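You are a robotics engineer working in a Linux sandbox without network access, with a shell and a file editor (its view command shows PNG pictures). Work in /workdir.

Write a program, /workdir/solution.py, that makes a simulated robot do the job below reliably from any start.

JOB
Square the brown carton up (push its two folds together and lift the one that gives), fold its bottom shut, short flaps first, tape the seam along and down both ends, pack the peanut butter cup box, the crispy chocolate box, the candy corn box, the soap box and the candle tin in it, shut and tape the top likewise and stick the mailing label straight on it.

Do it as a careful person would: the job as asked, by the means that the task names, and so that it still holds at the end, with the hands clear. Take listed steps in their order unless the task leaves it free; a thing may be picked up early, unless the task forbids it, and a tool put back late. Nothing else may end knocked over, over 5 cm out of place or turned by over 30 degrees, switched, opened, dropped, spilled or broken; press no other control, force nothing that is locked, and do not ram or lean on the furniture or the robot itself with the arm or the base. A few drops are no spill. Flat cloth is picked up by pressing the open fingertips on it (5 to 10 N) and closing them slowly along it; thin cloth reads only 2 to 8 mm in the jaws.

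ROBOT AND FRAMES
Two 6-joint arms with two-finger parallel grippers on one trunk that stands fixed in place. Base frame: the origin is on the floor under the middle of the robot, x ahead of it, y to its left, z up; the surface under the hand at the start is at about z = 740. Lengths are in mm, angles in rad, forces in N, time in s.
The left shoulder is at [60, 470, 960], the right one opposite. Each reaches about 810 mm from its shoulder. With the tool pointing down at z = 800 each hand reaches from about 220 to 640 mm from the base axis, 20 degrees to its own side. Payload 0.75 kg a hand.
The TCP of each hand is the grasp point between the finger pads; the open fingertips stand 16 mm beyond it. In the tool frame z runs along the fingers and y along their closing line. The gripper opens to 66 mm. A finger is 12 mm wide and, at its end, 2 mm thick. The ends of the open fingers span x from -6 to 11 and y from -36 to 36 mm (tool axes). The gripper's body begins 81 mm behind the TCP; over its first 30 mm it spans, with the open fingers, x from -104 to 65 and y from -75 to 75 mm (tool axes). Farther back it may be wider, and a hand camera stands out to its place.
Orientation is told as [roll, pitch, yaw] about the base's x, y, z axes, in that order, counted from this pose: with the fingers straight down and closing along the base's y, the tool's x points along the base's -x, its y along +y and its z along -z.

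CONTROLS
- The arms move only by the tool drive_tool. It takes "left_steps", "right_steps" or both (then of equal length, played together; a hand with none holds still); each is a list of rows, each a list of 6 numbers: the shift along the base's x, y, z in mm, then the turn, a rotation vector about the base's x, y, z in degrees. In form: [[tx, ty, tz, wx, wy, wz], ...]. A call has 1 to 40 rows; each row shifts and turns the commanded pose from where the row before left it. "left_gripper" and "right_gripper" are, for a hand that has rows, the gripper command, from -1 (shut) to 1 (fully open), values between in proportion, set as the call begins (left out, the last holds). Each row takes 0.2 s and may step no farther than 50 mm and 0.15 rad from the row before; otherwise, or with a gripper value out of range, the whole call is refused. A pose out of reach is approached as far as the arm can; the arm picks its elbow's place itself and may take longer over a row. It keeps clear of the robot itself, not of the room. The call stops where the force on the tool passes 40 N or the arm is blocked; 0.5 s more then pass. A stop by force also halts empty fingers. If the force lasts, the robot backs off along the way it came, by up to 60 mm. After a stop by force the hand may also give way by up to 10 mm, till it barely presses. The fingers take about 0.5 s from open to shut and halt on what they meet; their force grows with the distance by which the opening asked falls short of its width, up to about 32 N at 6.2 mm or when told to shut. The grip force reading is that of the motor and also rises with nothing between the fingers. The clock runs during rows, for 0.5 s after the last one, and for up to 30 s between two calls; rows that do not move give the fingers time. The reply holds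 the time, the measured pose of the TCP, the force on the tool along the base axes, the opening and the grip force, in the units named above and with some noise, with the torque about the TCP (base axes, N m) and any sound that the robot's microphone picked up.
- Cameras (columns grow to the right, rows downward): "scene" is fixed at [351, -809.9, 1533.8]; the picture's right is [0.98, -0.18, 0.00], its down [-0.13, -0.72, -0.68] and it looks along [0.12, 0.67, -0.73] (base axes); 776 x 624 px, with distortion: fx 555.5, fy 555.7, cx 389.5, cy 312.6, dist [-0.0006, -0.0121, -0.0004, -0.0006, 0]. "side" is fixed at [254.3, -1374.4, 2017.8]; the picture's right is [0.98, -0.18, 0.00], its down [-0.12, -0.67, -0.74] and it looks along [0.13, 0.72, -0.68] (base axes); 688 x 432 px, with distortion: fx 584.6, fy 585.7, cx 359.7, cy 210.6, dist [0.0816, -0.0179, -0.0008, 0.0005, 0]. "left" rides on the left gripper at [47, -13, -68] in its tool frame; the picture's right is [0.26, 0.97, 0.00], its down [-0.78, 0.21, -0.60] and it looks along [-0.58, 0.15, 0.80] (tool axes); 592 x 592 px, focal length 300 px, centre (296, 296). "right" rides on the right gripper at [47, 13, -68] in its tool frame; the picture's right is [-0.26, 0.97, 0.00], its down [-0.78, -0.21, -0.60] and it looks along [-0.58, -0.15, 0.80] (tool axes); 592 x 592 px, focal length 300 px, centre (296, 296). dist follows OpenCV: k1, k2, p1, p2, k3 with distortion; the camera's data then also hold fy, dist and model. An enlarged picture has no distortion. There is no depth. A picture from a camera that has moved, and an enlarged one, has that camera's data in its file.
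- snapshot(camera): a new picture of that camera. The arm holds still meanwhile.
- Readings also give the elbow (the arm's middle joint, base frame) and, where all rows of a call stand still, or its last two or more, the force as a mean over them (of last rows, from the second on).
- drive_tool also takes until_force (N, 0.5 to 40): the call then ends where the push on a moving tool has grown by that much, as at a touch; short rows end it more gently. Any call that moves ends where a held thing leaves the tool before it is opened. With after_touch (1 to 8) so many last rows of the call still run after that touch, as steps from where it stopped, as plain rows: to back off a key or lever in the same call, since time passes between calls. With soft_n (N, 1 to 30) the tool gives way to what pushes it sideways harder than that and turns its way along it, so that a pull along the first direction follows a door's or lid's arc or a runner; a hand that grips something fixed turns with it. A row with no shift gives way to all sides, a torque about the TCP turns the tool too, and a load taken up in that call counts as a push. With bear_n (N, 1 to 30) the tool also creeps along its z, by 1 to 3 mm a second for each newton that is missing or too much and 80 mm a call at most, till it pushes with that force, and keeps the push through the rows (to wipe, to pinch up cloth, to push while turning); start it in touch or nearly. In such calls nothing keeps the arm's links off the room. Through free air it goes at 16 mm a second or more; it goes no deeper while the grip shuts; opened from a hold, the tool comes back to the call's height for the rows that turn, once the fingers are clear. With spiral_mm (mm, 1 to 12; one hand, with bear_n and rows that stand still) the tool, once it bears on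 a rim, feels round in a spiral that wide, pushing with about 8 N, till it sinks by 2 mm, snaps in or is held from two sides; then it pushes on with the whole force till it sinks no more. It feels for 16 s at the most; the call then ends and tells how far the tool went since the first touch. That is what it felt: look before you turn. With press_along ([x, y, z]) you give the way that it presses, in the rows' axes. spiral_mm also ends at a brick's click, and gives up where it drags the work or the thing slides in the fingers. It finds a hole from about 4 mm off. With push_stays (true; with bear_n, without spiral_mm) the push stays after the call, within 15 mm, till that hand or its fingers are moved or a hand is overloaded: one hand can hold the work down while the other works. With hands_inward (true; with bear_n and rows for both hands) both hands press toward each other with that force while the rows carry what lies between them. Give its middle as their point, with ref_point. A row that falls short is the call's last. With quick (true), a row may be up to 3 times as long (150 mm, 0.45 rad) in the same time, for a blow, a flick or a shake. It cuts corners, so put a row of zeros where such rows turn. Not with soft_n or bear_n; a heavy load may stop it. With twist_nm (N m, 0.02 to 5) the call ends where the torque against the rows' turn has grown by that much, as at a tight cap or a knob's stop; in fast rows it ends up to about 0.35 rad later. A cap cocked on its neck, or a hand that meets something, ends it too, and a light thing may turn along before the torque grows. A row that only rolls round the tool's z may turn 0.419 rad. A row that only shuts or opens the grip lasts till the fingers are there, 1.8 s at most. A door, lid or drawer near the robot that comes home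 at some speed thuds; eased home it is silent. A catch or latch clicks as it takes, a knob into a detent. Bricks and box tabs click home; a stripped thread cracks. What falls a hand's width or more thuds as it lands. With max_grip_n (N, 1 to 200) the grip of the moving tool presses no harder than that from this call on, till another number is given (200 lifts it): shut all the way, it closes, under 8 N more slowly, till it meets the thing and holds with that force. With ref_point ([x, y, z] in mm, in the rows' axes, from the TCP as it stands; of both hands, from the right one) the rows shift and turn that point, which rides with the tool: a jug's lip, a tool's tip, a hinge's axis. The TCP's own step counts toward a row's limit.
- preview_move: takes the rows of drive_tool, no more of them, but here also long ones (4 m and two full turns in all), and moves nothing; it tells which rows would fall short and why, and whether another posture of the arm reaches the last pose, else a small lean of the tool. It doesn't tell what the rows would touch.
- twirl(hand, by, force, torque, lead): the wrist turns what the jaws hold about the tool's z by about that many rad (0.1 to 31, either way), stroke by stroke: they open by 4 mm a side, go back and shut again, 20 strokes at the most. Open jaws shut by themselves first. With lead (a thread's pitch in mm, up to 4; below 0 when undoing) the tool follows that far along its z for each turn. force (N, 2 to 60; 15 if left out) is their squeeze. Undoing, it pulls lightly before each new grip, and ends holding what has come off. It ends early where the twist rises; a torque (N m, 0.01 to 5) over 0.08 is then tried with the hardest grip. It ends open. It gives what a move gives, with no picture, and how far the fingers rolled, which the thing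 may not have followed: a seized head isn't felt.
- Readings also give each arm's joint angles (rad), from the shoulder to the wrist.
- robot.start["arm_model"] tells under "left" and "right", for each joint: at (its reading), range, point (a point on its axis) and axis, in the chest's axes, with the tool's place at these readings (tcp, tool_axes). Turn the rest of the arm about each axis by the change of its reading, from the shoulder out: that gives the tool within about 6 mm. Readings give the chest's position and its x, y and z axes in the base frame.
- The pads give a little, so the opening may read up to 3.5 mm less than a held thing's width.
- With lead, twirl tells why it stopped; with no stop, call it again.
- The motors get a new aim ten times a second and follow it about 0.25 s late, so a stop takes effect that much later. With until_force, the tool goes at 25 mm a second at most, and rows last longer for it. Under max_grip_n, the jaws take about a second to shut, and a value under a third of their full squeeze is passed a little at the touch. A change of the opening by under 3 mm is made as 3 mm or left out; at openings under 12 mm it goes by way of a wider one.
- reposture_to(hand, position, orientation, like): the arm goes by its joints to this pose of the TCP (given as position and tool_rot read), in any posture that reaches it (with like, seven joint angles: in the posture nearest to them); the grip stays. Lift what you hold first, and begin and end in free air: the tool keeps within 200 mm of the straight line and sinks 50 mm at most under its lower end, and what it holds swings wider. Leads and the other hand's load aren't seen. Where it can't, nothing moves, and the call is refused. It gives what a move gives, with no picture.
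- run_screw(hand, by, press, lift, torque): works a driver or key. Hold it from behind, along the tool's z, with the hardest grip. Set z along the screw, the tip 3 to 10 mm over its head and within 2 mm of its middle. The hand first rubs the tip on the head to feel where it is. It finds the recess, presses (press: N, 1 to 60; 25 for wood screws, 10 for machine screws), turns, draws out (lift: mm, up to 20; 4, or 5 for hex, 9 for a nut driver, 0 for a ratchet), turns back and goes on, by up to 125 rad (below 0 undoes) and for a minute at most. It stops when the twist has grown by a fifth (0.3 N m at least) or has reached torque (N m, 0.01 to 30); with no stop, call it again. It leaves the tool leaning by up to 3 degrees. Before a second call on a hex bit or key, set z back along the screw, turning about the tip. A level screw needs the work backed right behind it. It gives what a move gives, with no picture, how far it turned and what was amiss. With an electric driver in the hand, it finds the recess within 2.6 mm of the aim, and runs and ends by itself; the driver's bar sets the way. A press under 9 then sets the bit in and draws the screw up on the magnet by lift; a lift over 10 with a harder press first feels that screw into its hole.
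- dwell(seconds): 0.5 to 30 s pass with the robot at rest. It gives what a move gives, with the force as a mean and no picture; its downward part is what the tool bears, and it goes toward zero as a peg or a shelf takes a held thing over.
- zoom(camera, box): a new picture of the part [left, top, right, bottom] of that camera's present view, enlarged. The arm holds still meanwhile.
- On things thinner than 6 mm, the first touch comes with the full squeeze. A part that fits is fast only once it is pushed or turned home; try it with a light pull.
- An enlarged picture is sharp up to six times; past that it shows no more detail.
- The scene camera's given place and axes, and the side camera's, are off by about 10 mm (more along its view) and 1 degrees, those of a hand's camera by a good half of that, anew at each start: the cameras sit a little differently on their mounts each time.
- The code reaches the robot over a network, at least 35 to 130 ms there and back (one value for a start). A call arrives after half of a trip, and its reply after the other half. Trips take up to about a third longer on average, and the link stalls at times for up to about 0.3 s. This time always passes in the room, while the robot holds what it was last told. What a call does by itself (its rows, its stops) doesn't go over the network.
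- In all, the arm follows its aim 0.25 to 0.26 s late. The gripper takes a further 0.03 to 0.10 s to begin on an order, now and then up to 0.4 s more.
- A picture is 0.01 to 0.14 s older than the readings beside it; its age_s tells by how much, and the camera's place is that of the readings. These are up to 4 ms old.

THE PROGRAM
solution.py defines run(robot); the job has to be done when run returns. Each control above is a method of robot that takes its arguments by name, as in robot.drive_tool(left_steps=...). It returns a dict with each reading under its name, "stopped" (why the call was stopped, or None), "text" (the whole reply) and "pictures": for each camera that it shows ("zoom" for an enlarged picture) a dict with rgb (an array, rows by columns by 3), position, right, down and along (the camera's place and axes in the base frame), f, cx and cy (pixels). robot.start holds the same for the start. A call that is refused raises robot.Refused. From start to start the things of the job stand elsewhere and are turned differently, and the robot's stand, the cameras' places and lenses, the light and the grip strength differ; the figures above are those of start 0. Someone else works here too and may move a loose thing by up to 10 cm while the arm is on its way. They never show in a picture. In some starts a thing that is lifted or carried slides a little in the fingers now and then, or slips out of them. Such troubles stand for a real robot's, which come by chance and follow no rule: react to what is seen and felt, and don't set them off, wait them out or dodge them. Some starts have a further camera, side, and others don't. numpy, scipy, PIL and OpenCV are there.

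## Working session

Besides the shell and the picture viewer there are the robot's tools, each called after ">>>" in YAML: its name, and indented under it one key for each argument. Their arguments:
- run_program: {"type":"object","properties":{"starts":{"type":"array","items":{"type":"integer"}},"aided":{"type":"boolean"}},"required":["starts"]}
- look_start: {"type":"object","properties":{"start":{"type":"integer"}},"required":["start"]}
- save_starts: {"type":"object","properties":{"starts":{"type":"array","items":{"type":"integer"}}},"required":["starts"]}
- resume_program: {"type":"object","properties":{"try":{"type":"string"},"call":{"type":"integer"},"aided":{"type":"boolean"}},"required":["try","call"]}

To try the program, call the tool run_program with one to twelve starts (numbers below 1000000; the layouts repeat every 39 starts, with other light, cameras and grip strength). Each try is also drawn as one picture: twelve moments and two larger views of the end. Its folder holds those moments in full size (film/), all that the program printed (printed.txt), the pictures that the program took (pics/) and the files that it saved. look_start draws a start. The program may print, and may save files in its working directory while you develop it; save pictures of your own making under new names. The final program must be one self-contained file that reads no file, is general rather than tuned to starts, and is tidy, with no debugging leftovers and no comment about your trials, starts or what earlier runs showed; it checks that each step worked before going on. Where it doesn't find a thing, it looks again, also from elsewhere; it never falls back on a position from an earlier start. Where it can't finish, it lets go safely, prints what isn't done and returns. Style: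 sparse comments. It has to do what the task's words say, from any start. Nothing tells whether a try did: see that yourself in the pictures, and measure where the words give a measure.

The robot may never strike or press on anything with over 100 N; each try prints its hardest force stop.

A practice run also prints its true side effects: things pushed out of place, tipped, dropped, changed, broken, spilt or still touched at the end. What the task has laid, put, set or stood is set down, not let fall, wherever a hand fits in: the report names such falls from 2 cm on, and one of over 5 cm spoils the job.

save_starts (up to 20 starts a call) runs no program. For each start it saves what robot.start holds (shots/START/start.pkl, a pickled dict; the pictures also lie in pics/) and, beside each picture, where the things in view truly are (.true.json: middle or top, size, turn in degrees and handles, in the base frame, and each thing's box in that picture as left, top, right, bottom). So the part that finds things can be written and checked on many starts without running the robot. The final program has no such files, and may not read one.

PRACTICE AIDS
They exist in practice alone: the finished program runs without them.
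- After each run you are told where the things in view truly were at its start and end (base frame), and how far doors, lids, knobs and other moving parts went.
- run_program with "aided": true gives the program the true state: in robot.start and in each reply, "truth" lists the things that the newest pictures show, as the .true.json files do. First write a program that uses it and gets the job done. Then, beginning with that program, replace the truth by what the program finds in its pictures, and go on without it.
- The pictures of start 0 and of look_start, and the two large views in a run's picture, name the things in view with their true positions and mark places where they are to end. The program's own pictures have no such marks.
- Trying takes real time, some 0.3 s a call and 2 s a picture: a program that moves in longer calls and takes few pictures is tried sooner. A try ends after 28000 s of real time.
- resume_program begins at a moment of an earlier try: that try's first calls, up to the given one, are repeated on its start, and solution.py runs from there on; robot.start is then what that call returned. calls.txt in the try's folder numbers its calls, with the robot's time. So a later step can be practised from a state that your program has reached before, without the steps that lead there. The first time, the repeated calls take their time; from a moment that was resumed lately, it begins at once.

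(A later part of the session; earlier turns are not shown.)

```bash
cd /workdir && cat src/f_job.py | head -520
```

```text
# ---------------------------------------------------------------- the job

class Job(Rig):
    def __init__(self, robot):
        super().__init__(robot)
        self.carton = self.expected = Carton(None, 'flat', 2, flap_angles(0, 0))
        self.bench = self.spot = self.gun_home = self.grasp = self.snug = self.held = self.fingers = self.wood = None
        self.attempt, self.lean, self.kinds, self.finished = 0, 0, (), set()

    # ------------------------------------------------------------ looking and moving about

    @property
    def box(self):
        return self.carton.place

    @property
    def rim(self):
        return RIM[self.carton.shape]

    def snapshot(self, hand):
        return View(self.arms[hand], self.call('snapshot', camera=hand)['pictures'][hand])

    def look(self, hands=HANDS):
        return [self.snapshot(h).prepare(self.fingers[h], self.wood[h]) for h in hands]

    def clear_height(self):
        return max(850, *(HEIGHT[carton.shape] + (-5 if min(carton.angles.values()) > 40 else 25)
                          for carton in (self.carton, self.expected)))

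    def approach(self, poses, **options):
        self.swing({h: raised(h, pose, self.clear_height()) for h, pose in poses.items()}, **options)
        self.move(poses, speed=22)
        self.settle(poses)

    def rise(self, hands=HANDS):
        for h in hands:
            self.arms[h].trim = ZERO
        self.move({h: raised(h, self.arms[h].goal, self.clear_height()) for h in hands})

    def withdraw(self, hand):
        free = Pose(self.arms[hand].goal.p + 12 * Z, self.arms[hand].goal.R)
        self.move({hand: [free, free.back(50)]}, speed=15)
        self.swing({hand: raised(hand, station(hand, 0), self.clear_height())})

    def expect(self, **changes):
        self.expected = self.carton._replace(**changes)

    def expect_flaps(self, kind, left, right):
        self.expect(angles={**self.carton.angles, (kind, 'left'): left, (kind, 'right'): right})
        self.kinds = (kind,)

    def inspect(self):
        """Both hands go to where they see the carton, and it is found anew."""
        self.rise()
        views, top = [], max(HEIGHT[self.carton.shape], HEIGHT[self.expected.shape])
        for turn in (0, 22, -18):
            self.swing(by_hand(lambda h: lookout(h, self.expected.place, top, turn)), left_gripper=1, right_gripper=1)
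            for h, arm in self.arms.items():
                if arm.adrift:
                    self.reposture(h, arm.goal)
            views += self.look()
            carton = carton_in(views, self.expected, self.carton, self.kinds)
            if carton:
                self.carton, self.expected, self.kinds = carton, carton, ()
                return views
        raise Trouble('the carton is not to be seen')

    def seek(self, hand, name, model, place, turn, z, heading):
        """Looks for a thing that may have been moved, from up to three sides."""
        views = []
        for side in (0, 35, -35):
            pose = watching(hand, place.at(z=z), heading + side, 110, z + 245)
            self.swing({hand: raised(hand, pose, 850)}, **{hand + '_gripper': 1})
            views += self.look([hand])
            with contextlib.suppress(Trouble):
                return found(views, model, place, 130, turn, name, 0.5)
        return found(views, model, place, 260, turn, name)

    def survey(self):
        """Calibrates the arms by their own pictures, and finds all things."""
        views = []
        for h in HANDS:
            self.reposture(h, station(h, 0))
        for index in range(len(STATIONS)):
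            self.swing(by_hand(lambda h: station(h, index, self.attempt)), left_gripper=1, right_gripper=1)
            views += [self.snapshot(h) for h in HANDS]
        own = by_hand(lambda h: [view for view in views if view.hand == h])
        self.fingers = by_hand(lambda h: fingers_in(own[h]))
        true = calibrated(views, self.fingers, by_hand(Calibration))
        self.wood = by_hand(lambda h: wood_in(own[h], self.fingers[h]))
        things = things_in([view.prepare(self.fingers[view.hand], self.wood[view.hand]) for view in views])
        for h, calibration in calibrated(views, self.fingers, true, things.values()).items():
            self.arms[h].recalibrate(calibration)
        places = {name: search(views, model, place, 8, 2, 1) for name, (model, place) in things.items()}
        self.bench = Bench(found(views, table_edge_model(), Place(260, 0, 0), 100, 25, "table's edge", 0.3),
                           [(places['tool board'], TOOL_BOARD), (places['treat board'], TREAT_BOARD)],
                           places['tape gun'], places['label'], {treat: places[treat.name] for treat in TREATS})
        self.carton = self.expected = self.carton._replace(place=places['carton'])
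        self.gun_home, self.spot = self.bench.gun, self.bench.spot_for_bottom()
        self.inspect()

    # ------------------------------------------------------------ squaring and turning

    def slide_flat(self, spot):
        flat = self.box
        self.approach(by_hand(lambda h: on_flat(h, flat, 14)))
        self.expect(place=spot)
        self.move(by_hand(lambda h: on_flat(h, flat, 0, 6)), speed=6)
        self.move(both(lambda h, s: on_flat(h, flat.toward(spot, s), 0, 6), (0.5, 1)), speed=6, turn=1.5)
        self.move(by_hand(lambda h: on_flat(h, spot, 20)), speed=10)
        self.inspect()

    def square_up(self):
        """Pushes the folds together, lifts the right one, and shears the walls past square so that they stay."""
        for _ in range(2 * (self.carton.shape == 'flat')):
            spot = self.bench.spot_for_flat(self.box, self.spot)
            if not spot.near(self.box, 5, 2):
                self.slide_flat(spot)
        first, lying = self.carton.slant, self.carton.shape == 'flat'
        flat, height = self.box.moved(0, 85 * cos(first) - 85), (0.5, 2, -1, 3.5, -2.5)[self.attempt % 5] if lying else -4
        end = self.bench.dragged(flat, self.spot) if first < 60 else flat
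        left, right = self.arms.values()

        def pose(h, angle, gap=0, above=0, force=1):
            place = flat.toward(end, np.interp(angle, [max(first, 28), max(first, 76) + 1], [0, 1]))
            if h == 'left':
                return backing(place, angle, gap, above, force)
            return raising(place, angle, gap, above + height, force)
        self.approach(by_hand(lambda h: pose(h, first, 9, 14, 0)), left_gripper=-1, right_gripper=1)
        self.move(by_hand(lambda h: pose(h, first, 6, 0, 0)), speed=4)
        self.settle(HANDS * lying, 1.2)
        self.move(by_hand(lambda h: pose(h, first, force=0.3)), speed=3)
        if abs((left.error - right.error) @ flat.t) > 13:
            self.move(by_hand(lambda h: pose(h, first, 15, 8, 0)), speed=6)
            raise Trouble('a finger has slipped over its fold')
        self.move(by_hand(lambda h: pose(h, first)))
        if lying:
            before = (left.error - right.error) @ flat.t
            self.move(both(pose, steps(first, 22, 2)))
            if not -4.5 < (left.error - right.error) @ flat.t - before < 12:
                self.move(both(lambda h, angle: pose(h, angle, force=0.3), steps(22, first, 3)))
                self.move(by_hand(lambda h: pose(h, first, 15, 8, 0)), speed=6)
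                raise Trouble('the fold does not give')
            left.trim = left.trim * (1, 1, 0) - left.error * Z
        self.expect(place=end.moved(0, 70), shape='tube', slant=92)
        self.move(both(pose, steps(max(first, 22), 90, 3)))
        self.move({'left': [pose('left', 90, *way, 0) for way in ((25, 10), (90, 90), (150, 190))]})
        self.move({'right': [pose('right', angle) for angle in steps(90, 137, 4)]})
        self.wait(8)
        self.move({'right': [pose('right', angle, force=angle / 50 - 1.8) for angle in steps(135, 105, 6)]
                   + [pose('right', 100, 10, 50, 0)]})
        self.inspect()

    def bear(self, loads):
        for arm in self.arms.values():
            arm.loads = loads

    def tip_up(self):
        """Takes the lying carton by its near short flaps and stands it on its far end."""
        box, spot, tube = self.box, self.spot, self.carton.shape == 'tube'
        depth = HALF_DEPTH + (FLAP if tube else SKIN)
        style = pinch_style(spot, depth)
        self.approach(by_hand(lambda h: pinching(h, box, depth, style, out=62)))
        self.move(both(lambda h, out: pinching(h, box, depth, style, out=out), (16, 0)), speed=12, turn=4)
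        self.grip(HANDS, 0, 4, max_grip_n=200)
        self.expect(place=spot, shape='bottom up' if tube else 'upright')
        self.bear([(-Z, TIP)])
        self.move(both(lambda h, angle: pinching(h, box.toward(spot, angle / 90), depth, style, angle, 18),
                       steps(0, 90, 6)), speed=14, turn=4)
        self.bear([])
        self.move(by_hand(lambda h: pinching(h, spot, depth, style, 90, -1)), speed=4)
        self.grip(HANDS, 66, 3)
        top = HEIGHT[self.expected.shape]
        self.move(by_hand(lambda h: raised(h, pinching(h, spot, depth, style, 90, out=25), top - 15)))
        self.inspect()

    def twist(self, spot, distance, turn):
        """Turns the standing carton on the table, by two of its corners, till it is that near the spot."""
        for _ in range(3):
            box, rim = self.box, self.rim
            if box.near(spot, distance, turn):
                return
            self.approach(by_hand(lambda h: caging(h, box, rim, 22, 10)))
            self.expect(place=spot)
            beyond = spot.moved(turn=np.clip(spot.yaw - box.yaw, -3, 3))
            self.move(by_hand(lambda h: caging(h, box, rim)), speed=8)
            self.move(both(lambda h, share: caging(h, box.toward(beyond, share), rim), steps(0, 1, 0.1)[1:]), speed=10, turn=3)
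            self.move(by_hand(lambda h: caging(h, beyond, rim, 25, 10)), speed=12)
            self.inspect()

    def tip_over(self):
        """Clamps the carton that stands bottom up between the hands and lays it on a long side."""
        self.twist(self.bench.spot_for_bottom(), 25, 12)
        self.spot = self.bench.spot_for_packing()
        box, spot = self.box, self.bench.spot_for_lying(self.spot)
        self.approach(by_hand(lambda h: clamping(h, box, out=25)), left_gripper=0.33, right_gripper=0.33)
        self.move(both(lambda h, push: clamping(h, box, out=push[0], force=push[1]), [(3, 0), (0, 6)]), speed=6)
        self.expect(place=spot, shape='on its side', slant=92, angles=flap_angles(0, 0))
        self.bear([(-Z, TIP)])
        self.move(both(lambda h, angle: clamping(h, box.toward(spot, angle / 90), angle, 18, force=6), steps(0, 90, 6)),
                  speed=10, turn=4)
        self.bear([])
        self.move(by_hand(lambda h: clamping(h, spot, 90, force=6)), speed=4)
        self.move(both(lambda h, out: clamping(h, spot, 90, out / 3, out), (3, 30)), speed=8)
        self.inspect()

    # ------------------------------------------------------------ folding

    def fold_short_flaps(self):
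        """A flap stays down only when it has been bent well past level for a while; over the treats it cannot be."""
        self.twist(self.spot, 40, 20)
        box, rim = self.box, self.rim
        first = by_hand(lambda h: min(self.carton.angles['short', h], 85))
        depths = {'left': 100 if self.carton.shape == 'upright' else 150, 'right': 150}

        def pose(h, share, out=0):
            return on_short_flap(h, box, rim, first[h] + (depths[h] - first[h]) * share, out)
        self.approach(by_hand(lambda h: pose(h, 0, 22)))
        self.expect_flaps('short', *(0.61 * depths[h] for h in HANDS))
        self.move(both(pose, steps(0, 1, 0.05)), speed=10)
        self.wait(10)
        self.move(by_hand(lambda h: [on_short_flap(h, box, rim, depths[h] * share, 6) for share in steps(1, 0.55, 0.1)]))
        self.inspect()

    def fold_long_flaps(self):
        box, rim = self.box, self.rim
        first = by_hand(lambda h: min(self.carton.angles['long', h], 60))
        self.approach(by_hand(lambda h: on_long_flap(h, box, rim, first[h], 28)), left_gripper=-1, right_gripper=-1)
        self.expect_flaps('long', 53, 53)
        self.move(both(lambda h, s: on_long_flap(h, box, rim, first[h] + (90 - first[h]) * s), steps(0, 1, 0.08)), speed=10)
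        self.hold_long_flaps(0)

    def fold_long_flaps_over_contents(self):
        """The short flap over the treats springs back, so it is held till the near long flap lies over it."""
        box, rim, t = self.box, self.rim, 74

        def long(h, angle, **how):
            return on_long_flap(h, box, rim, angle, t=t, **how)

        def balance(angle):
            return flap_force(angle) * cos(angle)
        short, first = self.carton.angles['short', 'left'], by_hand(lambda h: min(self.carton.angles['long', h], 60))
        self.expect_flaps('long', 53, 53)
        self.expected.angles['short', 'left'] = 90
        if first['right'] < 42:
            self.approach({'left': bracing(box, rim, short, 22), 'right': long('right', first['right'], out=28)},
                          left_gripper=1, right_gripper=-1)
            self.move({'left': [bracing(box, rim, angle) for angle in steps(short, 97, 8)] + [bracing(box, rim, 97, gap=1)]},
                      speed=8)
            angles = steps(first['right'], 90, 5)
            self.move({'left': [bracing(box, rim, 97, gap=1, side=balance(angle)) for angle in angles],
                       'right': [long('right', angle) for angle in angles]}, speed=8)
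            free = bracing(box, rim, 88, 4)
            self.move({'left': [free, free + 90 * box.t + 35 * Z], 'right': long('right', 90, press=4)}, speed=15)
            self.rise(['left'])
        else:
            self.approach({'right': long('right', first['right'], out=28)}, right_gripper=-1)
            self.move({'right': [long('right', angle, press=angle / 22) for angle in steps(first['right'], 90, 5)]}, speed=8)
        self.approach({'left': long('left', first['left'], out=28)}, left_gripper=-1)
        angles = steps(first['left'], 90, 5)
        self.move({'left': [long('left', angle) for angle in angles],
                   'right': [long('right', 90, press=4, side=0.6 * balance(angle)) for angle in angles]}, speed=8)
        self.hold_long_flaps(t)

    def hold_long_flaps(self, t):
        box, rim = self.box, self.rim
        self.move(by_hand(lambda h: on_long_flap(h, box, rim, 90, press=2, t=t)))
        self.wait(10)
        self.move(both(lambda h, angle: on_long_flap(h, box, rim, angle, 6, t=t), steps(90, 40, 10)))
        self.inspect()

    # ------------------------------------------------------------ taping

    def spot_gun(self):
        self.bench.gun = found(self.look(['right']), gun_model(), self.bench.gun, 130, 45, 'tape gun')
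        return self.bench.gun

    def reach_for_gun(self):
        """Comes down over the handle, looking from two heights; tells whether it can be taken where it lies."""
        if self.attempt:
            self.bench.gun = self.seek('right', 'tape gun', gun_model(), self.bench.gun, 90, GUN_Z, 180)
        if self.bench.room_to_take(self.bench.gun, self.gun_home):
            self.swing({'right': Grasp().lying(self.bench.gun, 150)}, right_gripper=1)
            gun = self.spot_gun()
            for _ in range(3):
                if self.bench.room_to_take(gun, self.gun_home):
                    self.move({'right': Grasp().lying(gun, 60)})
                    self.settle(['right'])
                    if gun.near(gun := self.spot_gun(), 8, 4):
                        return True
        return False

    def slide_gun_home(self):
        """Takes the gun's handle from straight above and draws it back to its place, the head sliding."""
        self.rise(['right'])
        self.approach({'right': on_handle(self.bench.gun, 75)}, right_gripper=1)
        gun, home = self.spot_gun(), self.gun_home
        self.move({'right': [on_handle(gun, 75), on_handle(gun)]}, speed=8, right_gripper=0.5)
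        self.grip(['right'], 0, 5, max_grip_n=200)
        self.move({'right': [on_handle(gun.toward(home, share), 10) for share in (0, 0.5, 1)] + [on_handle(home, 2)]},
                  speed=6, turn=2)
        self.bench.gun = home
        self.grip(['right'], 50, 3)
        self.rise(['right'])

    def take_gun(self):
        if not self.reach_for_gun():
            self.slide_gun_home()
            if not self.reach_for_gun():
                raise Trouble('there is no room to take the tape gun')
        right, plain, gun = self.arms['right'], Grasp(), self.bench.gun
        self.move({'right': plain.lying(gun, 40)}, speed=12, right_gripper=0.5)
        self.move({'right': plain.lying(gun)}, speed=7)
        self.settle(['right'])
        self.grip(['right'], 0, 5, max_grip_n=200)
        if not 17 < right.opening < 26:
            raise Trouble('the handle of the tape gun is not in the hand')
        self.grasp = Grasp(4)
        right.loads = self.grasp.loads
        self.move({'right': [plain.lying(gun, above) for above in (25, 60, 100, 150)]}, speed=10)

    def return_gun(self):
        right, grasp, plain, home, top = self.arms['right'], self.grasp, Grasp(), self.gun_home, self.rim + SKIN
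        t, z = self.box.local(right.goal.at(grasp.roller))[1:]
        if right.point is not TIP:
            way = [(t + 12 * np.sign(t), z + 18, np.interp(t, [-136, 136], [-10, 35]))]
            self.move({'right': grasp.rolling(self.box, *way[0])}, speed=6)
            self.withdraw('left')
            if t > -110:
                way += [(t + 20, top + 40, 25), (0, top + 50, 20), (-110, top + 50, 10)]
            self.move({'right': [grasp.rolling(self.box, *point) for point in way]}, speed=20, turn=4)
        right.point = TIP
        self.swing({'right': plain.lying(home, 180)}, 4, 40)
        self.move({'right': [plain.lying(home, above) for above in (130, 85, 50)]}, speed=15)
        self.settle(['right'])
        self.move({'right': [plain.lying(home, above) for above in (25, 2)]}, speed=5)
        right.loads, self.grasp, self.bench.gun = [], None, home
        self.move({'right': right.goal})
        self.grip(['right'], 52, 4)
        self.move({'right': [plain.lying(home, above) for above in (30, 70, 120)]}, speed=15)

    def hold_gun(self, twist):
        right = self.arms['right']
        self.grasp = Grasp(self.grasp.pivot, self.grasp.slide, twist)
        right.point, right.loads = self.grasp.roller, self.grasp.loads

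    def roll(self, points, force=ZERO, steer=()):
        """Rolls the gun through the points while the left hand pushes against it; the opening tells how far it twists."""
        left, right = self.arms.values()
        self.move({'left': Pose(left.goal.p, left.goal.R, left.goal.F * Z - 0.7 * force[1] * self.box.t),
                   'right': [self.grasp.rolling(self.box, *point, force) for point in points]}, speed=5, turn=1.6)
        if right.error[2] > 14:
            raise Trouble('the roller has left its track')
        self.hold_gun(4.3 * np.clip(right.opening - self.snug, 0, 2.2) * np.sign(130 - points[-1][0]))
        self.correct('right', [self.box.n, *steer], 0.5)

    def lay(self, track, inward, force, steer=()):
        """The tape rips off the roll every 20 mm; where that is not heard, the gun goes a little farther and presses harder."""
        ahead = vec(*cross(X, inward)[1:], 0)
        for *point, rips in track:
            for nudge in range(3):
                self.roll([point + 2 * nudge * ahead], (force + 1.3 * nudge) * inward, steer)
                if self.heard.count('rip') >= rips:
                    break

    def face_wall(self, point, side):
        t, z, lean = point[:3]
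        self.move({'right': self.grasp.rolling(self.box, t + 11 * side, z, lean)}, speed=10, turn=3)
        self.settle(['right'], 3)

    def run_tape(self):
        box, rim, right = self.box, self.rim, self.arms['right']
        top = rim + SKIN
        first_end, seam, second_end = tape_track(top)
        self.swing({'right': self.grasp.rolling(box, -175, max(top - 30, 875), 0),
                    'left': watching('left', box.at(0, -130, top), box.yaw + 75, 290, top + 190)}, 4, 40)
        views = self.look()
        self.grasp, self.snug = grasp_in(views, views[1].tool), right.opening
        self.hold_gun(0)
        self.approach({'left': straddling(box, rim, 56)})
        self.move({'left': straddling(box, rim, 0, 10)}, speed=7)
        self.expect_flaps('long', 90, 90)

        t, z, lean = first_end[0][:3]
        self.face_wall(first_end[0], -1)
        self.roll([(t - 3, z, lean)], steer=[Z])
        self.heard = ''
        self.lay(first_end, Y, 5, [Z])
        z = seam[0][1]
        self.hold_gun(0)
        self.roll([(-139, top - 6, -1), (-139, z + 12, 5)])
        self.roll([(-108, z + 10, 4)], steer=[box.t])
        right.trim, self.heard = right.trim * (1, 1, 0), ''
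        self.lay(seam[:3], -Z, 9)
        if 'rip' not in self.heard:
            raise Trouble('no tape comes off the roll')
        self.withdraw('left')
        self.lay(seam[3:], -Z, 9)
        self.roll([(116, z + 8, 36), (148, z + 8, 36)])

        t, z, lean = second_end[0][:3]
        self.face_wall(second_end[0], 1)
        self.approach({'left': steadying(box, rim, 14)})
        self.move({'left': steadying(box, rim, 0, 10)}, speed=6)
        self.roll([(t + 3, z, lean)], steer=[Z])
        self.heard = ''
        self.lay(second_end[:1], -Y, 5, [Z])
        self.roll([(t + 6, z, lean)])
        self.lay(second_end[1:], -Y, 5, [Z])
        self.heard = ''
        for lean in (36, 32, 28):
            if 'snap' not in self.heard:
                self.roll([(t, top - 43, lean)], -5 * Y, [Z])

    def tape(self):
        self.twist(self.bench.spot_for_taping(self.box, self.rim), 12, 3)
        self.take_gun()
        self.run_tape()
        self.return_gun()
        views, top = self.inspect(), self.rim + SKIN
        self.swing(by_hand(lambda h: facing_end(h, self.box, top)))
        if bare_spots(views + self.look(), self.box, top) > (self.attempt > 1):
            raise Trouble('the tape does not cover the seam and both ends')
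        self.carton.angles.update(flap_angles(92, 90))
        self.finished.add(self.carton.shape)

    # ------------------------------------------------------------ packing

    def pick(self, treat):
        """Comes down on the treat, looking once more from just above it."""
        left, treats = self.arms['left'], self.bench.treats
        for _ in range(4):
            place, level = treats[treat], self.bench.level(treats[treat])
            pose, self.lean = picking(treat, place, level)
            if norm((left.goal.p - pose.p)[:2]) > 20:
                self.move({'left': raised('left', left.goal, 860)})
                self.swing({'left': raised('left', pose, 860)})
            self.move({'left': pose + 42 * Z})
            self.settle(['left'])
            treats[treat] = found(self.look(['left']), treat_model(treat, level), place, 130, treat_turn(treat), treat.name)
            if norm(treats[treat].c - place.c) < 3 and abs(wrap(treats[treat].yaw - place.yaw, 180)) < 5:
                break
        self.move({'left': pose}, speed=8)
        if left.error[2] < -7:
            raise Trouble(f'a finger has landed on the {treat.name}')
        self.grip(['left'], 0, 3, max_grip_n=18)
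        self.held = treat
        self.check_held()
        self.move({'left': pose + 55 * Z}, speed=12)
        self.check_held()

    def check_held(self):
        if not -5 < self.arms['left'].opening - self.held.width < 3:
            raise Trouble(f'the {self.held.name} is not in the hand')

    def put_down(self):
        """Sets the treat that is held down on a free spot near the left shoulder."""
        treat, lean = self.held, self.lean
        spot = self.bench.spot_for_treat(treat, lean, self.box)
        R = self.arms['left'].goal.R @ leaning(0, lean).T if lean == treat.lean else spot.R
        pose = holding(treat, spot.at(z=self.bench.level(spot)), rot(Z, spot.yaw + 180 * (R[:, 0] @ spot.n < 0)), lean)
        self.move({'left': [raised('left', pose + 55 * Z, self.arms['left'].tip[2]), pose + 12 * Z]}, speed=18)
        self.settle(['left'])
        self.move({'left': pose + -Z}, speed=4)
        self.held, self.bench.treats[treat] = None, spot
        self.grip(['left'], 66, 3)
        self.move({'left': pose + 70 * Z})

    def pack(self, treat):
        place = self.bench.treats[treat]
        model, heading = treat_model(treat, self.bench.level(place)), bearing(SHOULDER['left'] - place.at())
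        self.bench.treats[treat] = self.seek('left', treat.name, model, place, treat_turn(treat), 765, heading)
        for _ in range(3):
            self.pick(treat)
            if self.lean == treat.lean:
                return self.stow(treat)
            self.put_down()

    def stow(self, treat):
        box, floor, entry = self.box, TABLE + 7.5 + treat.base, 42 + treat.offset
        self.move({'left': raised('left', self.arms['left'].goal, 975)})
        self.swing({'left': stowing(treat, box, entry, 942)})
        self.settle(['left'])
        self.check_held()
        self.move({'left': stowing(treat, box, entry if treat.offset else treat.t, floor + 40)}, speed=20)
        self.move({'left': stowing(treat, box, treat.t - 8, floor + 8)}, speed=10)
        self.settle(['left'])
        self.move({'left': stowing(treat, box, treat.t, floor - 1)}, speed=4)
        self.check_held()
        self.held = None
        self.grip(['left'], treat.width + 9, 3)
        self.move({'left': stowing(treat, box, treat.t, floor + 25)}, speed=8)
        self.move({'left': stowing(treat, box, entry if treat.offset else treat.t, floor + 60)}, left_gripper=1)
        views = self.look(['left'])
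        self.move({'left': stowing(treat, box, entry, 938)})
        found(views, treat_model(treat, floor), box.moved(treat.n, treat.t, 90), 30, treat_turn(treat) / 3, treat.name, 0.25)
        del self.bench.treats[treat]
        self.finished.add(treat)
        self.inspect()

    # ------------------------------------------------------------ labelling

    def label(self):
        top, spot, label = self.rim + SKIN, self.box.moved(-40, 0, 90), self.bench.label
        label = self.bench.label = self.seek('right', 'label', label_model(), label, 40, LABEL_Z, label.yaw + 180)
        self.approach({'right': holding_label(label, LABEL_Z, 35)}, right_gripper=0.55)
        self.move({'right': holding_label(label, LABEL_Z, 0, -2)}, speed=8)
        self.settle(['right'], 1.5)
        self.grip(['right'], 0, 4, max_grip_n=200)
        self.move({'right': [holding_label(label, LABEL_Z, *way) for way in ((-5, 20), (-14, 55), (-14, 115))]}, speed=10)
        self.swing({'right': holding_label(spot, top, -24, 95), 'left': patting(spot, top, 90, 110)})
        self.move({'right': holding_label(spot, top, -24, 66)})
        self.settle(['right'], 1.5)
        views = self.look()
        hold = hold_in(views, views[1].tool)

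        def laying(*ways):
            return {'right': [holding_label(spot, top, *way, hold) for way in ways]}
```

```bash
cd /workdir && sed -n 520,620p src/f_job.py && cat src/e_plan.py
```

```text
            return {'right': [holding_label(spot, top, *way, hold) for way in ways]}
        self.move(laying((-24, 66)))
        self.settle(['right'], 1.5)
        self.move(laying((-24, 55), (-12, 35), (-4, 18), (0, 2)), speed=5)
        self.move({'left': patting(spot, top, 38, 15)}, left_gripper=0.3)
        self.pat(spot, 38)
        self.pat(spot, 0)
        self.grip(['right'], 16)
        self.move(laying((30, 0), (60, 10)), speed=6)
        self.move(laying((110, 90)))
        self.pat(spot, -38)
        stuck = found(self.inspect(), stuck_label_model(top), spot, 40, 30, 'label on the carton')
        print(f'The label is {abs(wrap(stuck.yaw - self.box.yaw, 90)):.1f} degrees off straight.')
        self.finished.add('label')

    def pat(self, spot, along):
        top = self.rim + SKIN
        self.move({'left': [raised('left', self.arms['left'].goal, top + 20), patting(spot, top, along, 20)]}, speed=12)
        self.move({'left': patting(spot, top, along, 0, 6)}, speed=7)

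    # ------------------------------------------------------------ the steps

    def let_go(self):
        """Puts down what the hands hold, and takes them clear of the carton."""
        left, right = self.arms.values()
        if self.grasp and right.opening > 17:
            self.return_gun()
        if self.held and abs(left.opening - self.held.width) < 5:
            self.rise(['left'])
            self.put_down()
        if self.grasp:
            self.bench.gun = Place(*right.tip[:2], self.gun_home.yaw).moved(100)
        if self.held:
            self.bench.treats[self.held] = Place(*left.tip[:2], 0)
        self.grasp = self.held = None
        for arm in self.arms.values():
            arm.loads, arm.point, arm.trim = [], TIP, ZERO
        self.move(by_hand(lambda h: self.arms[h].goal.back(0)))
        self.grip(HANDS, 66, 3)
        self.move(by_hand(lambda h: self.arms[h].goal.back(25) + 10 * Z), speed=8)
        self.rise()

    def goals(self):
        """What is to be done, in its order; whether it is done; and the action that does it."""
        stage, angles = SHAPES.index(self.carton.shape), self.carton.angles

        def folded(shape, kind, left, right):
            bent = angles[kind, 'left'] > left and angles[kind, 'right'] > right
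            return stage > SHAPES.index(shape) or self.carton.shape == shape and bent
        return [('find the things', self.bench is not None, self.survey),
                ('square the carton up', self.carton.slant > 80, self.square_up),
                ('stand it bottom up', stage >= 2, self.tip_up),
                ("fold the bottom's short flaps", folded('bottom up', 'short', 87, 87), self.fold_short_flaps),
                ("fold the bottom's long flaps", folded('bottom up', 'long', 42, 42), self.fold_long_flaps),
                ('tape the bottom', 'bottom up' in self.finished, self.tape),
                ('lay the carton on its side', stage >= 3, self.tip_over),
                ('stand it upright', stage == 4, self.tip_up),
                *[(f'pack the {treat.name}', treat in self.finished, functools.partial(self.pack, treat)) for treat in TREATS],
                ("fold the top's short flaps", folded('upright', 'short', 40, 87), self.fold_short_flaps),
                ("fold the top's long flaps", folded('upright', 'long', 42, 42), self.fold_long_flaps_over_contents),
                ('tape the top', 'upright' in self.finished, self.tape),
                ('stick the label on', 'label' in self.finished, self.label)]

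    def recover(self):
        for _ in range(6):
            with contextlib.suppress(Trouble):
                self.let_go()
                if self.bench:
                    self.inspect()
                return True
        return False

    def work_on(self, name, action):
        """Tells whether the work can go on afterwards."""
        try:
            action()
        except Trouble as trouble:
            print(f'Trying to {name}: {trouble}')
            return self.recover()
        return True

    def work(self):
        tries = collections.Counter()
        while left := [(name, action) for name, done, action in self.goals() if not done]:
            name, action = left[0]
            self.attempt = tries[name]
            tries[name] += 1
            if self.attempt == 7 or not self.work_on(name, action):
                return [name for name, _ in left]


def run(robot):
    undone = Job(robot).work()
    print('Not done: ' + ', '.join(undone) + '.' if undone else 'The job is done.')


# ---------------------------------------------------------------- where to work

def best_place(wishes, start):
    """The place near the given one at which the wishes, each above zero where unmet, are met best."""
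    def misfit(x):
        return norm(np.r_[np.maximum(wishes(Place(*x)), 0), 0.04 * (x - start.values) * (1, 1, 3)])
    x = start.values
    for size in (30, 12):
        simplex = x + size * vec([0, 0, 0], [1, 0, 0], [0, 1, 0], [0, 0, 0.25])
        x = minimize(misfit, x, method='Nelder-Mead', options=dict(initial_simplex=simplex, xatol=1, fatol=0.2)).x
    return Place(*x)


def strains(poses):
    return [strain(h, pose) for h in HANDS for pose in poses[h]]


def pinch_style(spot, depth):
    return easiest(lambda style: max(strain(h, pinching(h, spot, depth, style, 90, 12)) for h in HANDS), PINCHES)


def tape_track(top):
    """Up the first end, along the seam and down the other end: the roller's t and z, the handle's lean, the rips heard."""
    wall, z = HALF_T + SKIN + ROLLER, top + ROLLER
    return ([(-wall, top - drop, lean, rips) for rips, (drop, lean) in enumerate([(46, -7), (29, -6), (10, -3)], 1)],
            [(t, z, np.interp(t, [-106, -55, 114], [4, 15, 36]), (t + 132) // 20)
             for t in (-106, -83, -55, -20, 15, 50, 80, 114)],
            [(wall, top - drop, lean, rips) for rips, (drop, lean) in enumerate([(12, 46), (31, 48), (48, 48)], 1)])


class Bench:
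    """What is known of the table and of the things on it."""

    def __init__(self, edge, boards, gun, label, treats):
        self.edge, self.boards, self.gun, self.label, self.treats = edge, boards, gun, label, treats

    def treat_outlines(self, but=None):
        return [(place, (t.length / 2, t.width / 2)) for t, place in self.treats.items() if t is not but]

    def crowding(self, place, half, overhang, margin=12):
        corners = place.corners(half)
        others = self.boards + self.treat_outlines() + [(self.gun.moved(-141, 50), (153, 62))]
        return [2 * excess for excess in [-overhang - self.edge.local(corners)[:, 0].min(),
                                          max(margin - apart(place, half, *other) for other in others)]]

    def room_to_stand(self, box, overhang):
        corners = box.corners(FOOTPRINT)
        return self.crowding(box, FOOTPRINT, overhang) + [2 * (PLATFORM_EDGE + 8 - corners[:, 0].min()),
                                                          (-8 - self.edge.local(corners)[:, 0].min()) / 10]

    def room_to_pinch(self, box, depth, spot):
        style = pinch_style(spot, depth)
        corners = box.corners((HALF_DEPTH + FLAP, HALF_T))
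        return [PLATFORM_EDGE + 8 - corners[:, 0].min()] + strains(
            both(lambda h, out: pinching(h, box, depth, style, out=out), (0, 62)))

    def room_to_fold(self, box, rim):
        return (strains(both(lambda h, angle: on_short_flap(h, box, rim, angle), (0, 150)))
                + strains(both(lambda h, angle: on_long_flap(h, box, rim, angle), (0,)))
                + strains(both(lambda h, out: caging(h, box, rim, out), (0,))))

    def room_to_set_down(self, box, depth):
        style = pinch_style(box, depth)
        return strains(both(lambda h, out: pinching(h, box, depth, style, 90, 12, out), (0,)))

    def middle(self, yaw=0):
        return Place(385, 0, yaw)

    def dragged(self, flat, spot):
        """Where the carton is pushed to while its walls rise, so that there is room to pinch it then."""
        shift = np.clip(flat.at(0, 85)[1] - spot.c[1], 105, 170)
        lack = max(self.room_to_pinch(flat.moved(0, 85 - shift), HALF_DEPTH + FLAP, spot))
        return flat.moved(np.interp(lack, [-30, 0, 90], [0, 30, 90]), -shift)

    def spot_for_flat(self, flat, spot):
        def wishes(flat):
            end, fingers = self.dragged(flat, spot), (50, HALF_FLAT + 24)
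            return (self.crowding(flat, (HALF_OPEN, HALF_FLAT), 70, 3) + self.crowding(flat, fingers, 70, 0)
                    + [2 * (ROLL - flat.moved(0, -HALF_FLAT - 30).gap((52, 30), self.gun.at(*ROLL_AT)))]
                    + [max(-apart(place, (42, HALF_FLAT + hand), *other) for other in self.treat_outlines())
                       for place, hand in ((flat, 88), (flat.toward(end, 0.8), 124), (end, 130))]
                    + [(flat.at(0, HALF_FLAT * side)[0] - 425) / 2 for side in (1, -1)]
                    + [strain('left', backing(flat, 2)), strain('left', backing(end, 90))]
                    + [strain('right', raising(flat, 2)), strain('right', raising(end, 137))]
                    + self.room_to_pinch(end.moved(0, 85), HALF_DEPTH + FLAP, spot))
        if max(wishes(flat)) <= 4:
            return flat
        return best_place(wishes, Place(405, flat.c[1], 0))

    def spot_for_bottom(self):
        return best_place(lambda box: self.room_to_stand(box, 30) + self.room_to_fold(box, RIM['bottom up'])
                          + self.room_to_set_down(box, HALF_DEPTH + FLAP), self.middle())

    def spot_for_taping(self, now, rim):
        grasp, (first_end, seam, second_end) = Grasp(10), tape_track(rim + SKIN)
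        track = [(-148, *first_end[0][1:]), seam[0], seam[2], (144, *second_end[0][1:]), second_end[-1]]

        def wishes(box):
            return (self.room_to_stand(box, 65) + self.room_to_stand(now.toward(box, 0.6), 80)
                    + [1.5 * (strain('right', grasp.rolling(box, *point[:3]), grasp.loads) + 10) for point in track]
                    + [strain('left', straddling(box, rim)), strain('left', steadying(box, rim))]
                    + strains(both(lambda h, out: caging(h, box, rim, out), (0,))))
        return best_place(wishes, self.middle(54))

    def spot_for_lying(self, spot):
        def wishes(box):
            return (self.crowding(box, (HALF_DEPTH + SKIN, HALF_T), 10) + self.crowding(box.moved(-43), (94, 124), 110)
                    + self.room_to_pinch(box, HALF_DEPTH + SKIN, spot)
                    + strains(both(lambda h, out: clamping(h, box, 90, out=out), (0,))))
        return best_place(wishes, Place(max(425, spot.c[0]), spot.c[1], 0))

    def spot_for_packing(self):
        def wishes(box):
            return (self.room_to_stand(box, 45) + self.room_to_fold(box, RIM['upright'])
                    + self.room_to_set_down(box, HALF_DEPTH + SKIN)
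                    + [strain('left', stowing(treat, box, 42, 940)) for treat in TREATS[:2]]
                    + [122 - min(box.gap(FOOTPRINT, place.at()) for place in self.treats.values())])
        return best_place(wishes, self.middle())

    def spot_for_treat(self, treat, lean, box):
        """A free and level place within easy reach of the left hand."""
        def cost(place):
            half = (treat.length / 2 + 5, 62)
            own = (treat.length / 2, treat.width / 2)
            return max([5 - self.edge.local(place.corners(own))[:, 0].min(), 40 - apart(place, half, box, FOOTPRINT)]
                       + [-apart(place, half, *other) for other in self.treat_outlines(but=treat)]
                       + [min(4 - apart(place, own, *board), 4 + board[0].gap(board[1], place.corners(own)).max())
                          for board in self.boards]
                       + [strain('left', holding(treat, place.at(z=BOARD), place.R, a)) / 2 for a in (lean, treat.lean)])
        start = self.treats[treat]
        places = [Place(x, y, bearing(SHOULDER['left'] - vec(x, y, 0)) - 25)
                  for x in range(300, 630, 15) for y in range(200, 620, 15)
                  if norm(SHOULDER['left'][:2] - (x, y)) < 570]
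        return easiest(cost, sorted(places, key=lambda place: norm(place.c - start.c)))

    def room_to_take(self, gun, home):
        """Whether the hand gets to the gun's handle without meeting the label's feeder or the robot."""
        pose, usual = Grasp().lying(gun), Grasp().lying(home)
        points = pose.p + FINGERS @ pose.R.T
        return (self.label.moved(14).gap((71, 60), points).min() > 4
                and strain('right', pose) < max(0, strain('right', usual)) + 10)

    def level(self, place):
        return BOARD if any(board.gap(half, place.at()) < 0 for board, half in self.boards) else TABLE
```

```bash
cd /workdir && cat src/d_paths.py src/e2_finding.py
```

```text
# ---------------------------------------------------------------- poses

GRIPPER_BODY = vec([65, 12, -96], [65, -12, -96], [25, 75, -100], [25, -75, -100], [-113, 0, -140], [35, 0, -200])
FINGERS = vec([4, 27, 16], [4, -27, 16], [24, 45, -38], [24, -45, -38], [-27, 51, -55], [-27, -51, -55])


def leaning(heading, lean, roll=0):
    """Fingers down, the wrist leaning toward a heading; unrolled, the hand's camera is on the low side."""
    return rot(Z, heading) @ rot(Y, lean) @ FORWARD @ rot(Z, roll)


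def bearing(v):
    return np.degrees(np.arctan2(v[1], v[0]))


def strain(hand, pose, loads=()):
    """Above zero, the pose is near the end of what the arm can do; roughly in mm."""
    q, body = inverse(hand, pose), pose.p + GRIPPER_BODY @ pose.R.T
    return max(stretch(hand, pose) - 575, 200 * (0.15 - joint_room(q)), 100 * (0.3 - q[4]),
               400 * (shoulder_moment(hand, q, loads) - 1.47),
               PLATFORM_EDGE + 6 - body[body[:, 2] < PLATFORM_TOP + 6, 0].min(initial=1000))


def easiest(cost, choices):
    """The first choice that costs nothing, else the cheapest."""
    costs = []
    for choice in choices:
        costs.append(cost(choice))
        if costs[-1] <= 0:
            return choice
    return choices[int(np.argmin(costs))]


def reachable(hand, make, choices):
    return make(easiest(lambda choice: strain(hand, make(choice)), choices))


def both(make, values):
    return by_hand(lambda h: [make(h, value) for value in values])


def raised(hand, pose, z):
    """The pose lifted till the fingertips are at z, and drawn toward the shoulder where that is out of reach."""
    pose = Pose(pose.p + max(0, z - pose.at(TIP)[2]) * Z, pose.R)
    inward = (SHOULDER[hand] - pose.at(-WRIST * Z)) * (1, 1, 0)
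    return pose + 1.15 * max(0, stretch(hand, pose) - 580) * unit(inward)


def watching(hand, target, heading, distance, height):
    """The pose that shows a target in the part of the picture that the fingers leave free."""
    R = leaning(heading + 5 * SIDE[hand], np.degrees(np.arctan2(distance, height - target[2])) - 13)
    return placed(vec(*target[:2], height) + distance * rot(Z, heading) @ X, R, point=MOUNT_AT[hand])


def lookout(hand, place, top, turn=0):
    heading = bearing(SHOULDER[hand] - place.at()) + (turn - 12) * SIDE[hand]
    target, height = place.at(z=(TABLE + top) / 2), max(1060, top + 165)
    return reachable(hand, lambda distance: watching(hand, target, heading, distance, height), (250, 275, 300, 325))


def facing_end(hand, box, top):
    """The pose that shows the end wall on this hand's side."""
    target = box.at(0, HALF_T * SIDE[hand], top - 15)
    return watching(hand, target, box.yaw + (70 if hand == 'left' else -140), 190, top + 135)


STATIONS = [(400, 330, 1010, 0, 0, 0), (380, 510, 1020, 5, -5, 12), (420, 400, 960, -28, 12, -35),
            (430, 190, 970, -25, -18, -10), (350, 260, 1050, 18, -10, -55), (470, 250, 950, 10, 15, 25),
            (400, 150, 1030, -35, -5, -60)]


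def station(hand, index, attempt=0):
    """Poses that show the whole table from differing postures; they are others at each attempt."""
    x, y, z, about_x, about_y, about_z = STATIONS[index] + attempt * vec(0, 15, 12, 3, -4, 0) * (-1) ** (index + attempt)
    s = SIDE[hand]
    return Pose(vec(x, s * y, z), rot(Z, s * about_z) @ from_rotvec(np.radians([s * about_x, about_y, 0])) @ DOWN)


SQUEEZE = [10, 20, 40, 60, 90, 115], [16, 11, 8, 7, 4.5, 1]


def on_flat(hand, flat, above=0, force=0):
    return flat.tip((0, 110 * SIDE[hand], 752 + above), leaning(90 * SIDE[hand], 33), -force * Z)


def backing(flat, angle, gap=0, above=0, force=1):
    """The shut left fingers at the fold that stays on the table, while the walls stand at that angle."""
    push = -np.interp(angle, *SQUEEZE) * Y + np.interp(angle, [14, 28], [1, 0]) * vec(0, 2.5, -4)
    return flat.tip((0, HALF_FLAT + 3 * sin(angle) + gap, np.interp(angle, [20, 32, 60, 90], [742, 744, 749, 752]) + above),
                    rot(X, -np.interp(angle, [40, 85], [30, 46])) @ DOWN, force * push, vec(4, -2, 16))


def raising(flat, angle, gap=0, above=0, force=1):
    """One right fingertip in the hinge of the fold that gives, the other one over the upper wall."""
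    def make(angle, roll):
        p = -4, -36 - 170 * cos(angle) - gap, 741.5 + 170 * sin(angle) + above
        down = np.interp(angle, [10, 26, 45, 80, 90, 135], [0, 1.5, 3.5, 5, 10, 9])
        R = rot(X, np.interp(angle, [80, 137], [9, roll])) @ rot(Y, -np.interp(angle, [10, 62], [0, 28])) @ DOWN
        return flat.tip(p, R, force * (np.interp(angle, *SQUEEZE) * Y - down * Z), vec(8, -33, 16))
    return make(angle, easiest(lambda roll: strain('right', make(137, roll)), range(9, 34, 4)) if angle > 80 else 9)


PINCHES = [(26, 25, 0), (21, 25, 0), (16, 25, 0), (11, 25, 0), (7, 25, 0), (7, 12, 4), (7, 0, 8)]


def pinching(hand, box, depth, style, angle=0, lift=0, out=0):
    """On the near short flaps of the lying carton, tipped up by that angle; it reaches depth beyond its middle."""
    tilt, height, splay = style
    tilt = 25 if out and not angle else tilt
    R, bend = box.R @ rot(Y, angle), rot(Z, -splay * SIDE[hand] * angle / 90)
    centre = box.at(z=TABLE + depth * sin(angle) + (HALF_N + SKIN) * cos(angle) + lift)
    axes = R @ bend @ leaning(180, 90 - tilt)
    return placed(centre + R @ (vec(-47, HALF_T * SIDE[hand], height) - 36 * bend @ X) - out * axes[:, 2], axes)


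def clamping(hand, box, angle=0, lift=0, out=0, force=0):
    """On the end walls of the carton that stands bottom up, tipped away from the robot by that angle."""
    s, R = SIDE[hand], box.R @ rot(Y, angle)
    centre = box.at(z=TABLE + (HALF_DEPTH + FLAP) * cos(angle) + (HALF_N + SKIN) * sin(angle) + lift)
    return placed(centre + R @ vec(-55, s * (HALF_T + SKIN + out), 9), R @ leaning(90 * s, 90), R @ (-s * force * Y))


def on_short_flap(hand, box, rim, angle, out=0):
    s, radius = SIDE[hand], 52
    normal = vec(0, s * cos(angle), sin(angle))
    p = vec(0, s * (HALF_T - radius * sin(angle)), rim - 4 + radius * cos(angle)) + (4 + out) * normal
    force = 0 if out else np.interp(angle, [0, 15, 90, 150], [0, 1.5, 3, 3.5])
    return box.tip(p, leaning(90 * s, min(45, 154 - angle), 180), -force * normal)


def bracing(box, rim, angle, out=0, gap=8, side=0):
    """One left finger on the short flap, the other one outside the far long wall."""
    pose = on_short_flap('left', box, rim, angle, out)
    return placed(pose.at(TIP) + (HALF_N + SKIN - 33 + gap) * box.n, box.R @ leaning(90, 62), pose.F - side * box.n)


def flap_force(angle):
    return np.interp(angle, [0, 8, 90], [0, 3.5, 4])


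def on_long_flap(hand, box, rim, angle, out=0, press=0, t=0, side=0):
    s = SIDE[hand]

    def make(heading, angle):
        normal, radius = vec(s * cos(angle), 0, sin(angle)), 68 - angle / 12
        p = vec(s * (HALF_N - radius * sin(angle)), t, rim + radius * cos(angle)) + (3 + out) * normal
        force = 0 if out else press + flap_force(angle)
        return box.tip(p, leaning(heading, 47), -force * normal - s * side * X)
    headings = range(70, 125, 5) if hand == 'left' else range(-150, -180, -5)
    return make(easiest(lambda heading: max(strain(hand, make(heading, a)) for a in (0, 90)), headings), angle)


def caging(hand, box, rim, out=0, above=0):
    """The open fingers on either side of the corner that is nearest to the hand's shoulder."""
    s = SIDE[hand]

    def make(choice):
        angle, lean = choice
        middle = vec(HALF_N + SKIN - 33 * sin(angle), HALF_T + SKIN - 33 * cos(angle))
        p = s * (middle + (out + 6) * vec(cos(angle), sin(angle)))
        return box.tip((*p, rim - 20 + above), leaning(angle + 90 - 90 * s, lean))
    return reachable(hand, make, [(45, 15), (50, 22), (55, 29), (60, 36), (65, 43), (68, 50)])


def straddling(box, rim, above=0, force=0):
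    return box.tip((0, 70, rim + SKIN + above), leaning(90, 30), -force * Z)


def steadying(box, rim, above=0, force=0):
    def make(choice):
        return box.tip((60, choice[0], rim + SKIN + above), leaning(choice[1], 40), -force * Z)
    return reachable('left', make, [(0, 15), (0, 30), (10, 40), (20, 45)])


class Grasp:
    """Where the tape gun is in the right hand: its roller and its axes, in tool axes."""
    ON_HANDLE = Pose(vec(-184, 33, -9), rot(Y, -38) @ DOWN @ rot(Z, 180))

    def __init__(self, pivot=0, slide=ZERO, twist=0):
        self.pivot, self.slide = pivot, slide
        self.R = rot(Y, -pivot) @ self.ON_HANDLE.R.T @ rot(Z, twist)
        self.roller = slide - self.R @ self.ON_HANDLE.p
        self.loads = [(-4.5 * Z, self.roller + self.R @ vec(-112, 45, 0))]

    def gun(self, tool):
        return tool @ Pose(self.roller, self.R)

    def rolling(self, box, t, z, lean, force=ZERO):
        """The roller in the seam's plane, the handle leaning ahead."""
        gun = rot(X, -lean) @ np.column_stack([-Z, -Y, -X])
        return box.tip((0, t, z), gun @ self.R.T, force, self.roller)

    def lying(self, gun, above=0):
        """The gun on its side; the hand is canted round the handle, which keeps the wrist from straightening."""
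        def make(cant):
            handle = self.ON_HANDLE.p
            return gun.tip(handle + (GUN_Z + above) * Z, rot(X, -cant) @ self.R.T, point=self.roller + self.R @ handle)

        def wrist_turn(cant):
            return 3.65 - inverse('right', make(cant) + -above * Z)[3] % (2 * np.pi)
        return make(easiest(wrist_turn, range(0, 18, 2)) + 0.15 * above)


def on_handle(gun, above=0):
    return gun.tip((-225, 33, GUN_Z - 18 + above), DOWN)


def holding(treat, base, R, lean):
    """On a treat whose underside has its middle at base."""
    return placed(base + R @ vec(-treat.offset, 0, treat.height - 16), R @ leaning(0, lean))


def picking(treat, place, level):
    """The pose that takes the treat, and its lean; that is more than the treat's own where it lies far off."""
    inward = bearing(SHOULDER['left'] - place.at())
    heading = inward + wrap(place.yaw - inward, 180) * (treat.length > treat.width)

    def make(lean):
        return holding(treat, place.at(z=level), rot(Z, 120 + wrap(heading - 120, 180) if lean == treat.lean else heading), lean)
    lean = easiest(lambda lean: strain('left', make(lean)) + (-8 if lean == treat.lean else 8), [treat.lean, *range(13, 54, 4)])
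    return make(lean), lean


def stowing(treat, box, t, z):
    """The treat is rolled, so that the gripper's body stays in the middle of the opening."""
    s, roll = np.sign(treat.n), 18
    base = box.at(treat.n + 2 * s, t, z + treat.width / 2 * sin(roll))
    return holding(treat, base, box.R @ rot(Y, -roll * s) @ rot(Z, 90), treat.lean)


ON_LABEL = placed(vec(-40, 0, 0), rot(Z, -40) @ aim(X, x=Y))


def holding_label(place, z, back=0, rise=0, hold=ON_LABEL):
    """The label's near third between the fingertips, bent up by 30 degrees; place and z are those of the flat label."""
    return place.tip((-40 - back, 0, z + 12 + rise), rot(Y, 30), point=-40 * X) @ hold


def patting(place, z, along, above=0, force=0):
    def make(lean, above=20, force=0):
        return place.tip((along, 0, z + above), leaning(0, lean), -force * Z)
    return make(easiest(lambda lean: strain('left', make(lean)), range(30, 51, 4)), above, force)


# ---------------------------------------------------------------- finding things

Carton = collections.namedtuple('Carton', 'place shape slant angles')
SHAPES = ['flat', 'tube', 'bottom up', 'on its side', 'upright']


def flap_angles(short, long):
    return {flap: short if flap[0] == 'short' else long for flap in FLAPS}


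def found(views, model, guess, reach, turn, name, least=0.36):
    place = search(views, model, guess, reach, turn)
    if support(views, model, place) < least:
        raise Trouble(f'the {name} is not to be seen')
    return place


def things_in(views):
    """The model and the place of each thing on the table."""
    things = {}

    def find(name, hands, model, guess, reach, turn, least=0.36):
        shown = [view for view in views if view.hand in hands]
        things[name] = model, found(shown, model, guess, reach, turn, name, least)
        return things[name][1]
    find('carton', HANDS, carton_model('flat', 2, flap_angles(0, 0)), Place(480, 0, 0), 220, 42, 0.26)
    treats = [find(treat.name, ['left'], treat_model(treat, BOARD), Place(520, 400, 0), 330, treat_turn(treat))
              for treat in TREATS]
    find('treat board', ['left'], board_model(TREAT_BOARD), Place(*np.mean([p.c[:2] for p in treats], 0), 0), 100, 90, 0.3)
    gun = find('tape gun', ['right'], gun_model(), Place(620, -380, 0), 260, 50)
    find('label', ['right'], label_model(), Place(500, -450, 0), 260, 50)
    find('tool board', ['right'], board_model(TOOL_BOARD), gun.moved(-140), 100, 20, 0.3)
    return things


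def fitted_carton(views, guess, reach, turn, kinds):
    """The carton near the guess that fits best, and the share of it that the pictures bear out."""
    place, shape, slant, angles = guess.place, guess.shape, guess.slant, dict(guess.angles)
    place = search(views, carton_model(shape, slant, angles), place, reach, turn)
    slants = {'flat': [2, 4, 6], 'tube': slant + np.arange(-10, 11, 2.5)}.get(shape, [88, 90, 92])
    for blur, step in ((2.5, 3), (1, 1.5)):
        for flap in [flap for flap in FLAPS if flap[0] in kinds]:
            angles[flap] = best_value(views, lambda angle: carton_model(shape, slant, {**angles, flap: angle}), place,
                                      steps(-3, 102, step), blur)
        models = {s: carton_model(shape, s, angles) for s in slants}
        fits = {s: search(views, model, place, 12, 3) for s, model in models.items()}
        slant = max(fits, key=lambda s: merit(views, models[s], fits[s].values, 1)[0])
        place = fits[slant]
    return Carton(place, shape, slant, angles), support(views, models[slant], place)


def carton_in(views, expected, before, kinds):
    """The carton as expected or, failing that, in another shape that it can have come to; kinds are the flaps to measure."""
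    carton, share = fitted_carton(views, expected, 50, 16, kinds)
    if share < 0.3:
        others = [expected, before]
        if before.shape in ('flat', 'tube'):
            others += [Carton(expected.place, 'tube' if slant > 8 else 'flat', slant, flap_angles(0, 0))
                       for slant in (4, 18, 36, 54, 72)]
        carton, share = max((fitted_carton(views, other, 150, 45, kinds * (other.shape in RIM)) for other in others),
                            key=lambda fit: fit[1])
    return carton if share > 0.25 else None


def grasp_in(views, tool):
    def grasp(turn, x, z):
        return Grasp(0.6 * turn, vec(x, 0, z))
    values, share = best_pose(views, held_gun_model(), lambda *values: grasp(*values).gun(tool), vec(14, 5, 4))
    if share < 0.3:
        raise Trouble('the tape gun does not sit in the hand as it should')
    return grasp(*values)


def hold_in(views, tool):
    """The tool's pose in the axes of the label that it holds."""
    def label(x, y, turn, droop=0):
        bent = placed(vec(-30, 0, 0), rot(Y, 0.8 * droop), point=-30 * X)
        return tool @ ON_LABEL.reverse @ Pose(vec(x, y, 0), rot(Z, turn)) @ bent
    values, share = best_pose(views, stuck_label_model(0), label, vec(6, 5, 0, 14))
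    if share < 0.35:
        raise Trouble('the label is not in the hand')
    return label(*values[:3]).reverse @ tool


def bare_spots(views, box, top):
    """How many spots along the seam and down its two ends show no tape."""
    spots = [(Z, t, top) for t in range(-110, 111, 20)]
    spots += [(s * Y, s * (HALF_T + SKIN), top - drop) for s in (1, -1) for drop in (12, 30, 48)]

    def redness(view, outward, t, z):
        points = box.world(vec([[-10, t, z], [0, t, z], [10, t, z]]))
        facing = unit(view.eye.p - points[0, 1]) @ box.R @ outward > 0.25
        return facing * np.median(sample(view.tints, view.project(points) / 2)[..., 0])
    return sum(max(redness(view, *spot) for view in views) < 0.24 for spot in spots)
```

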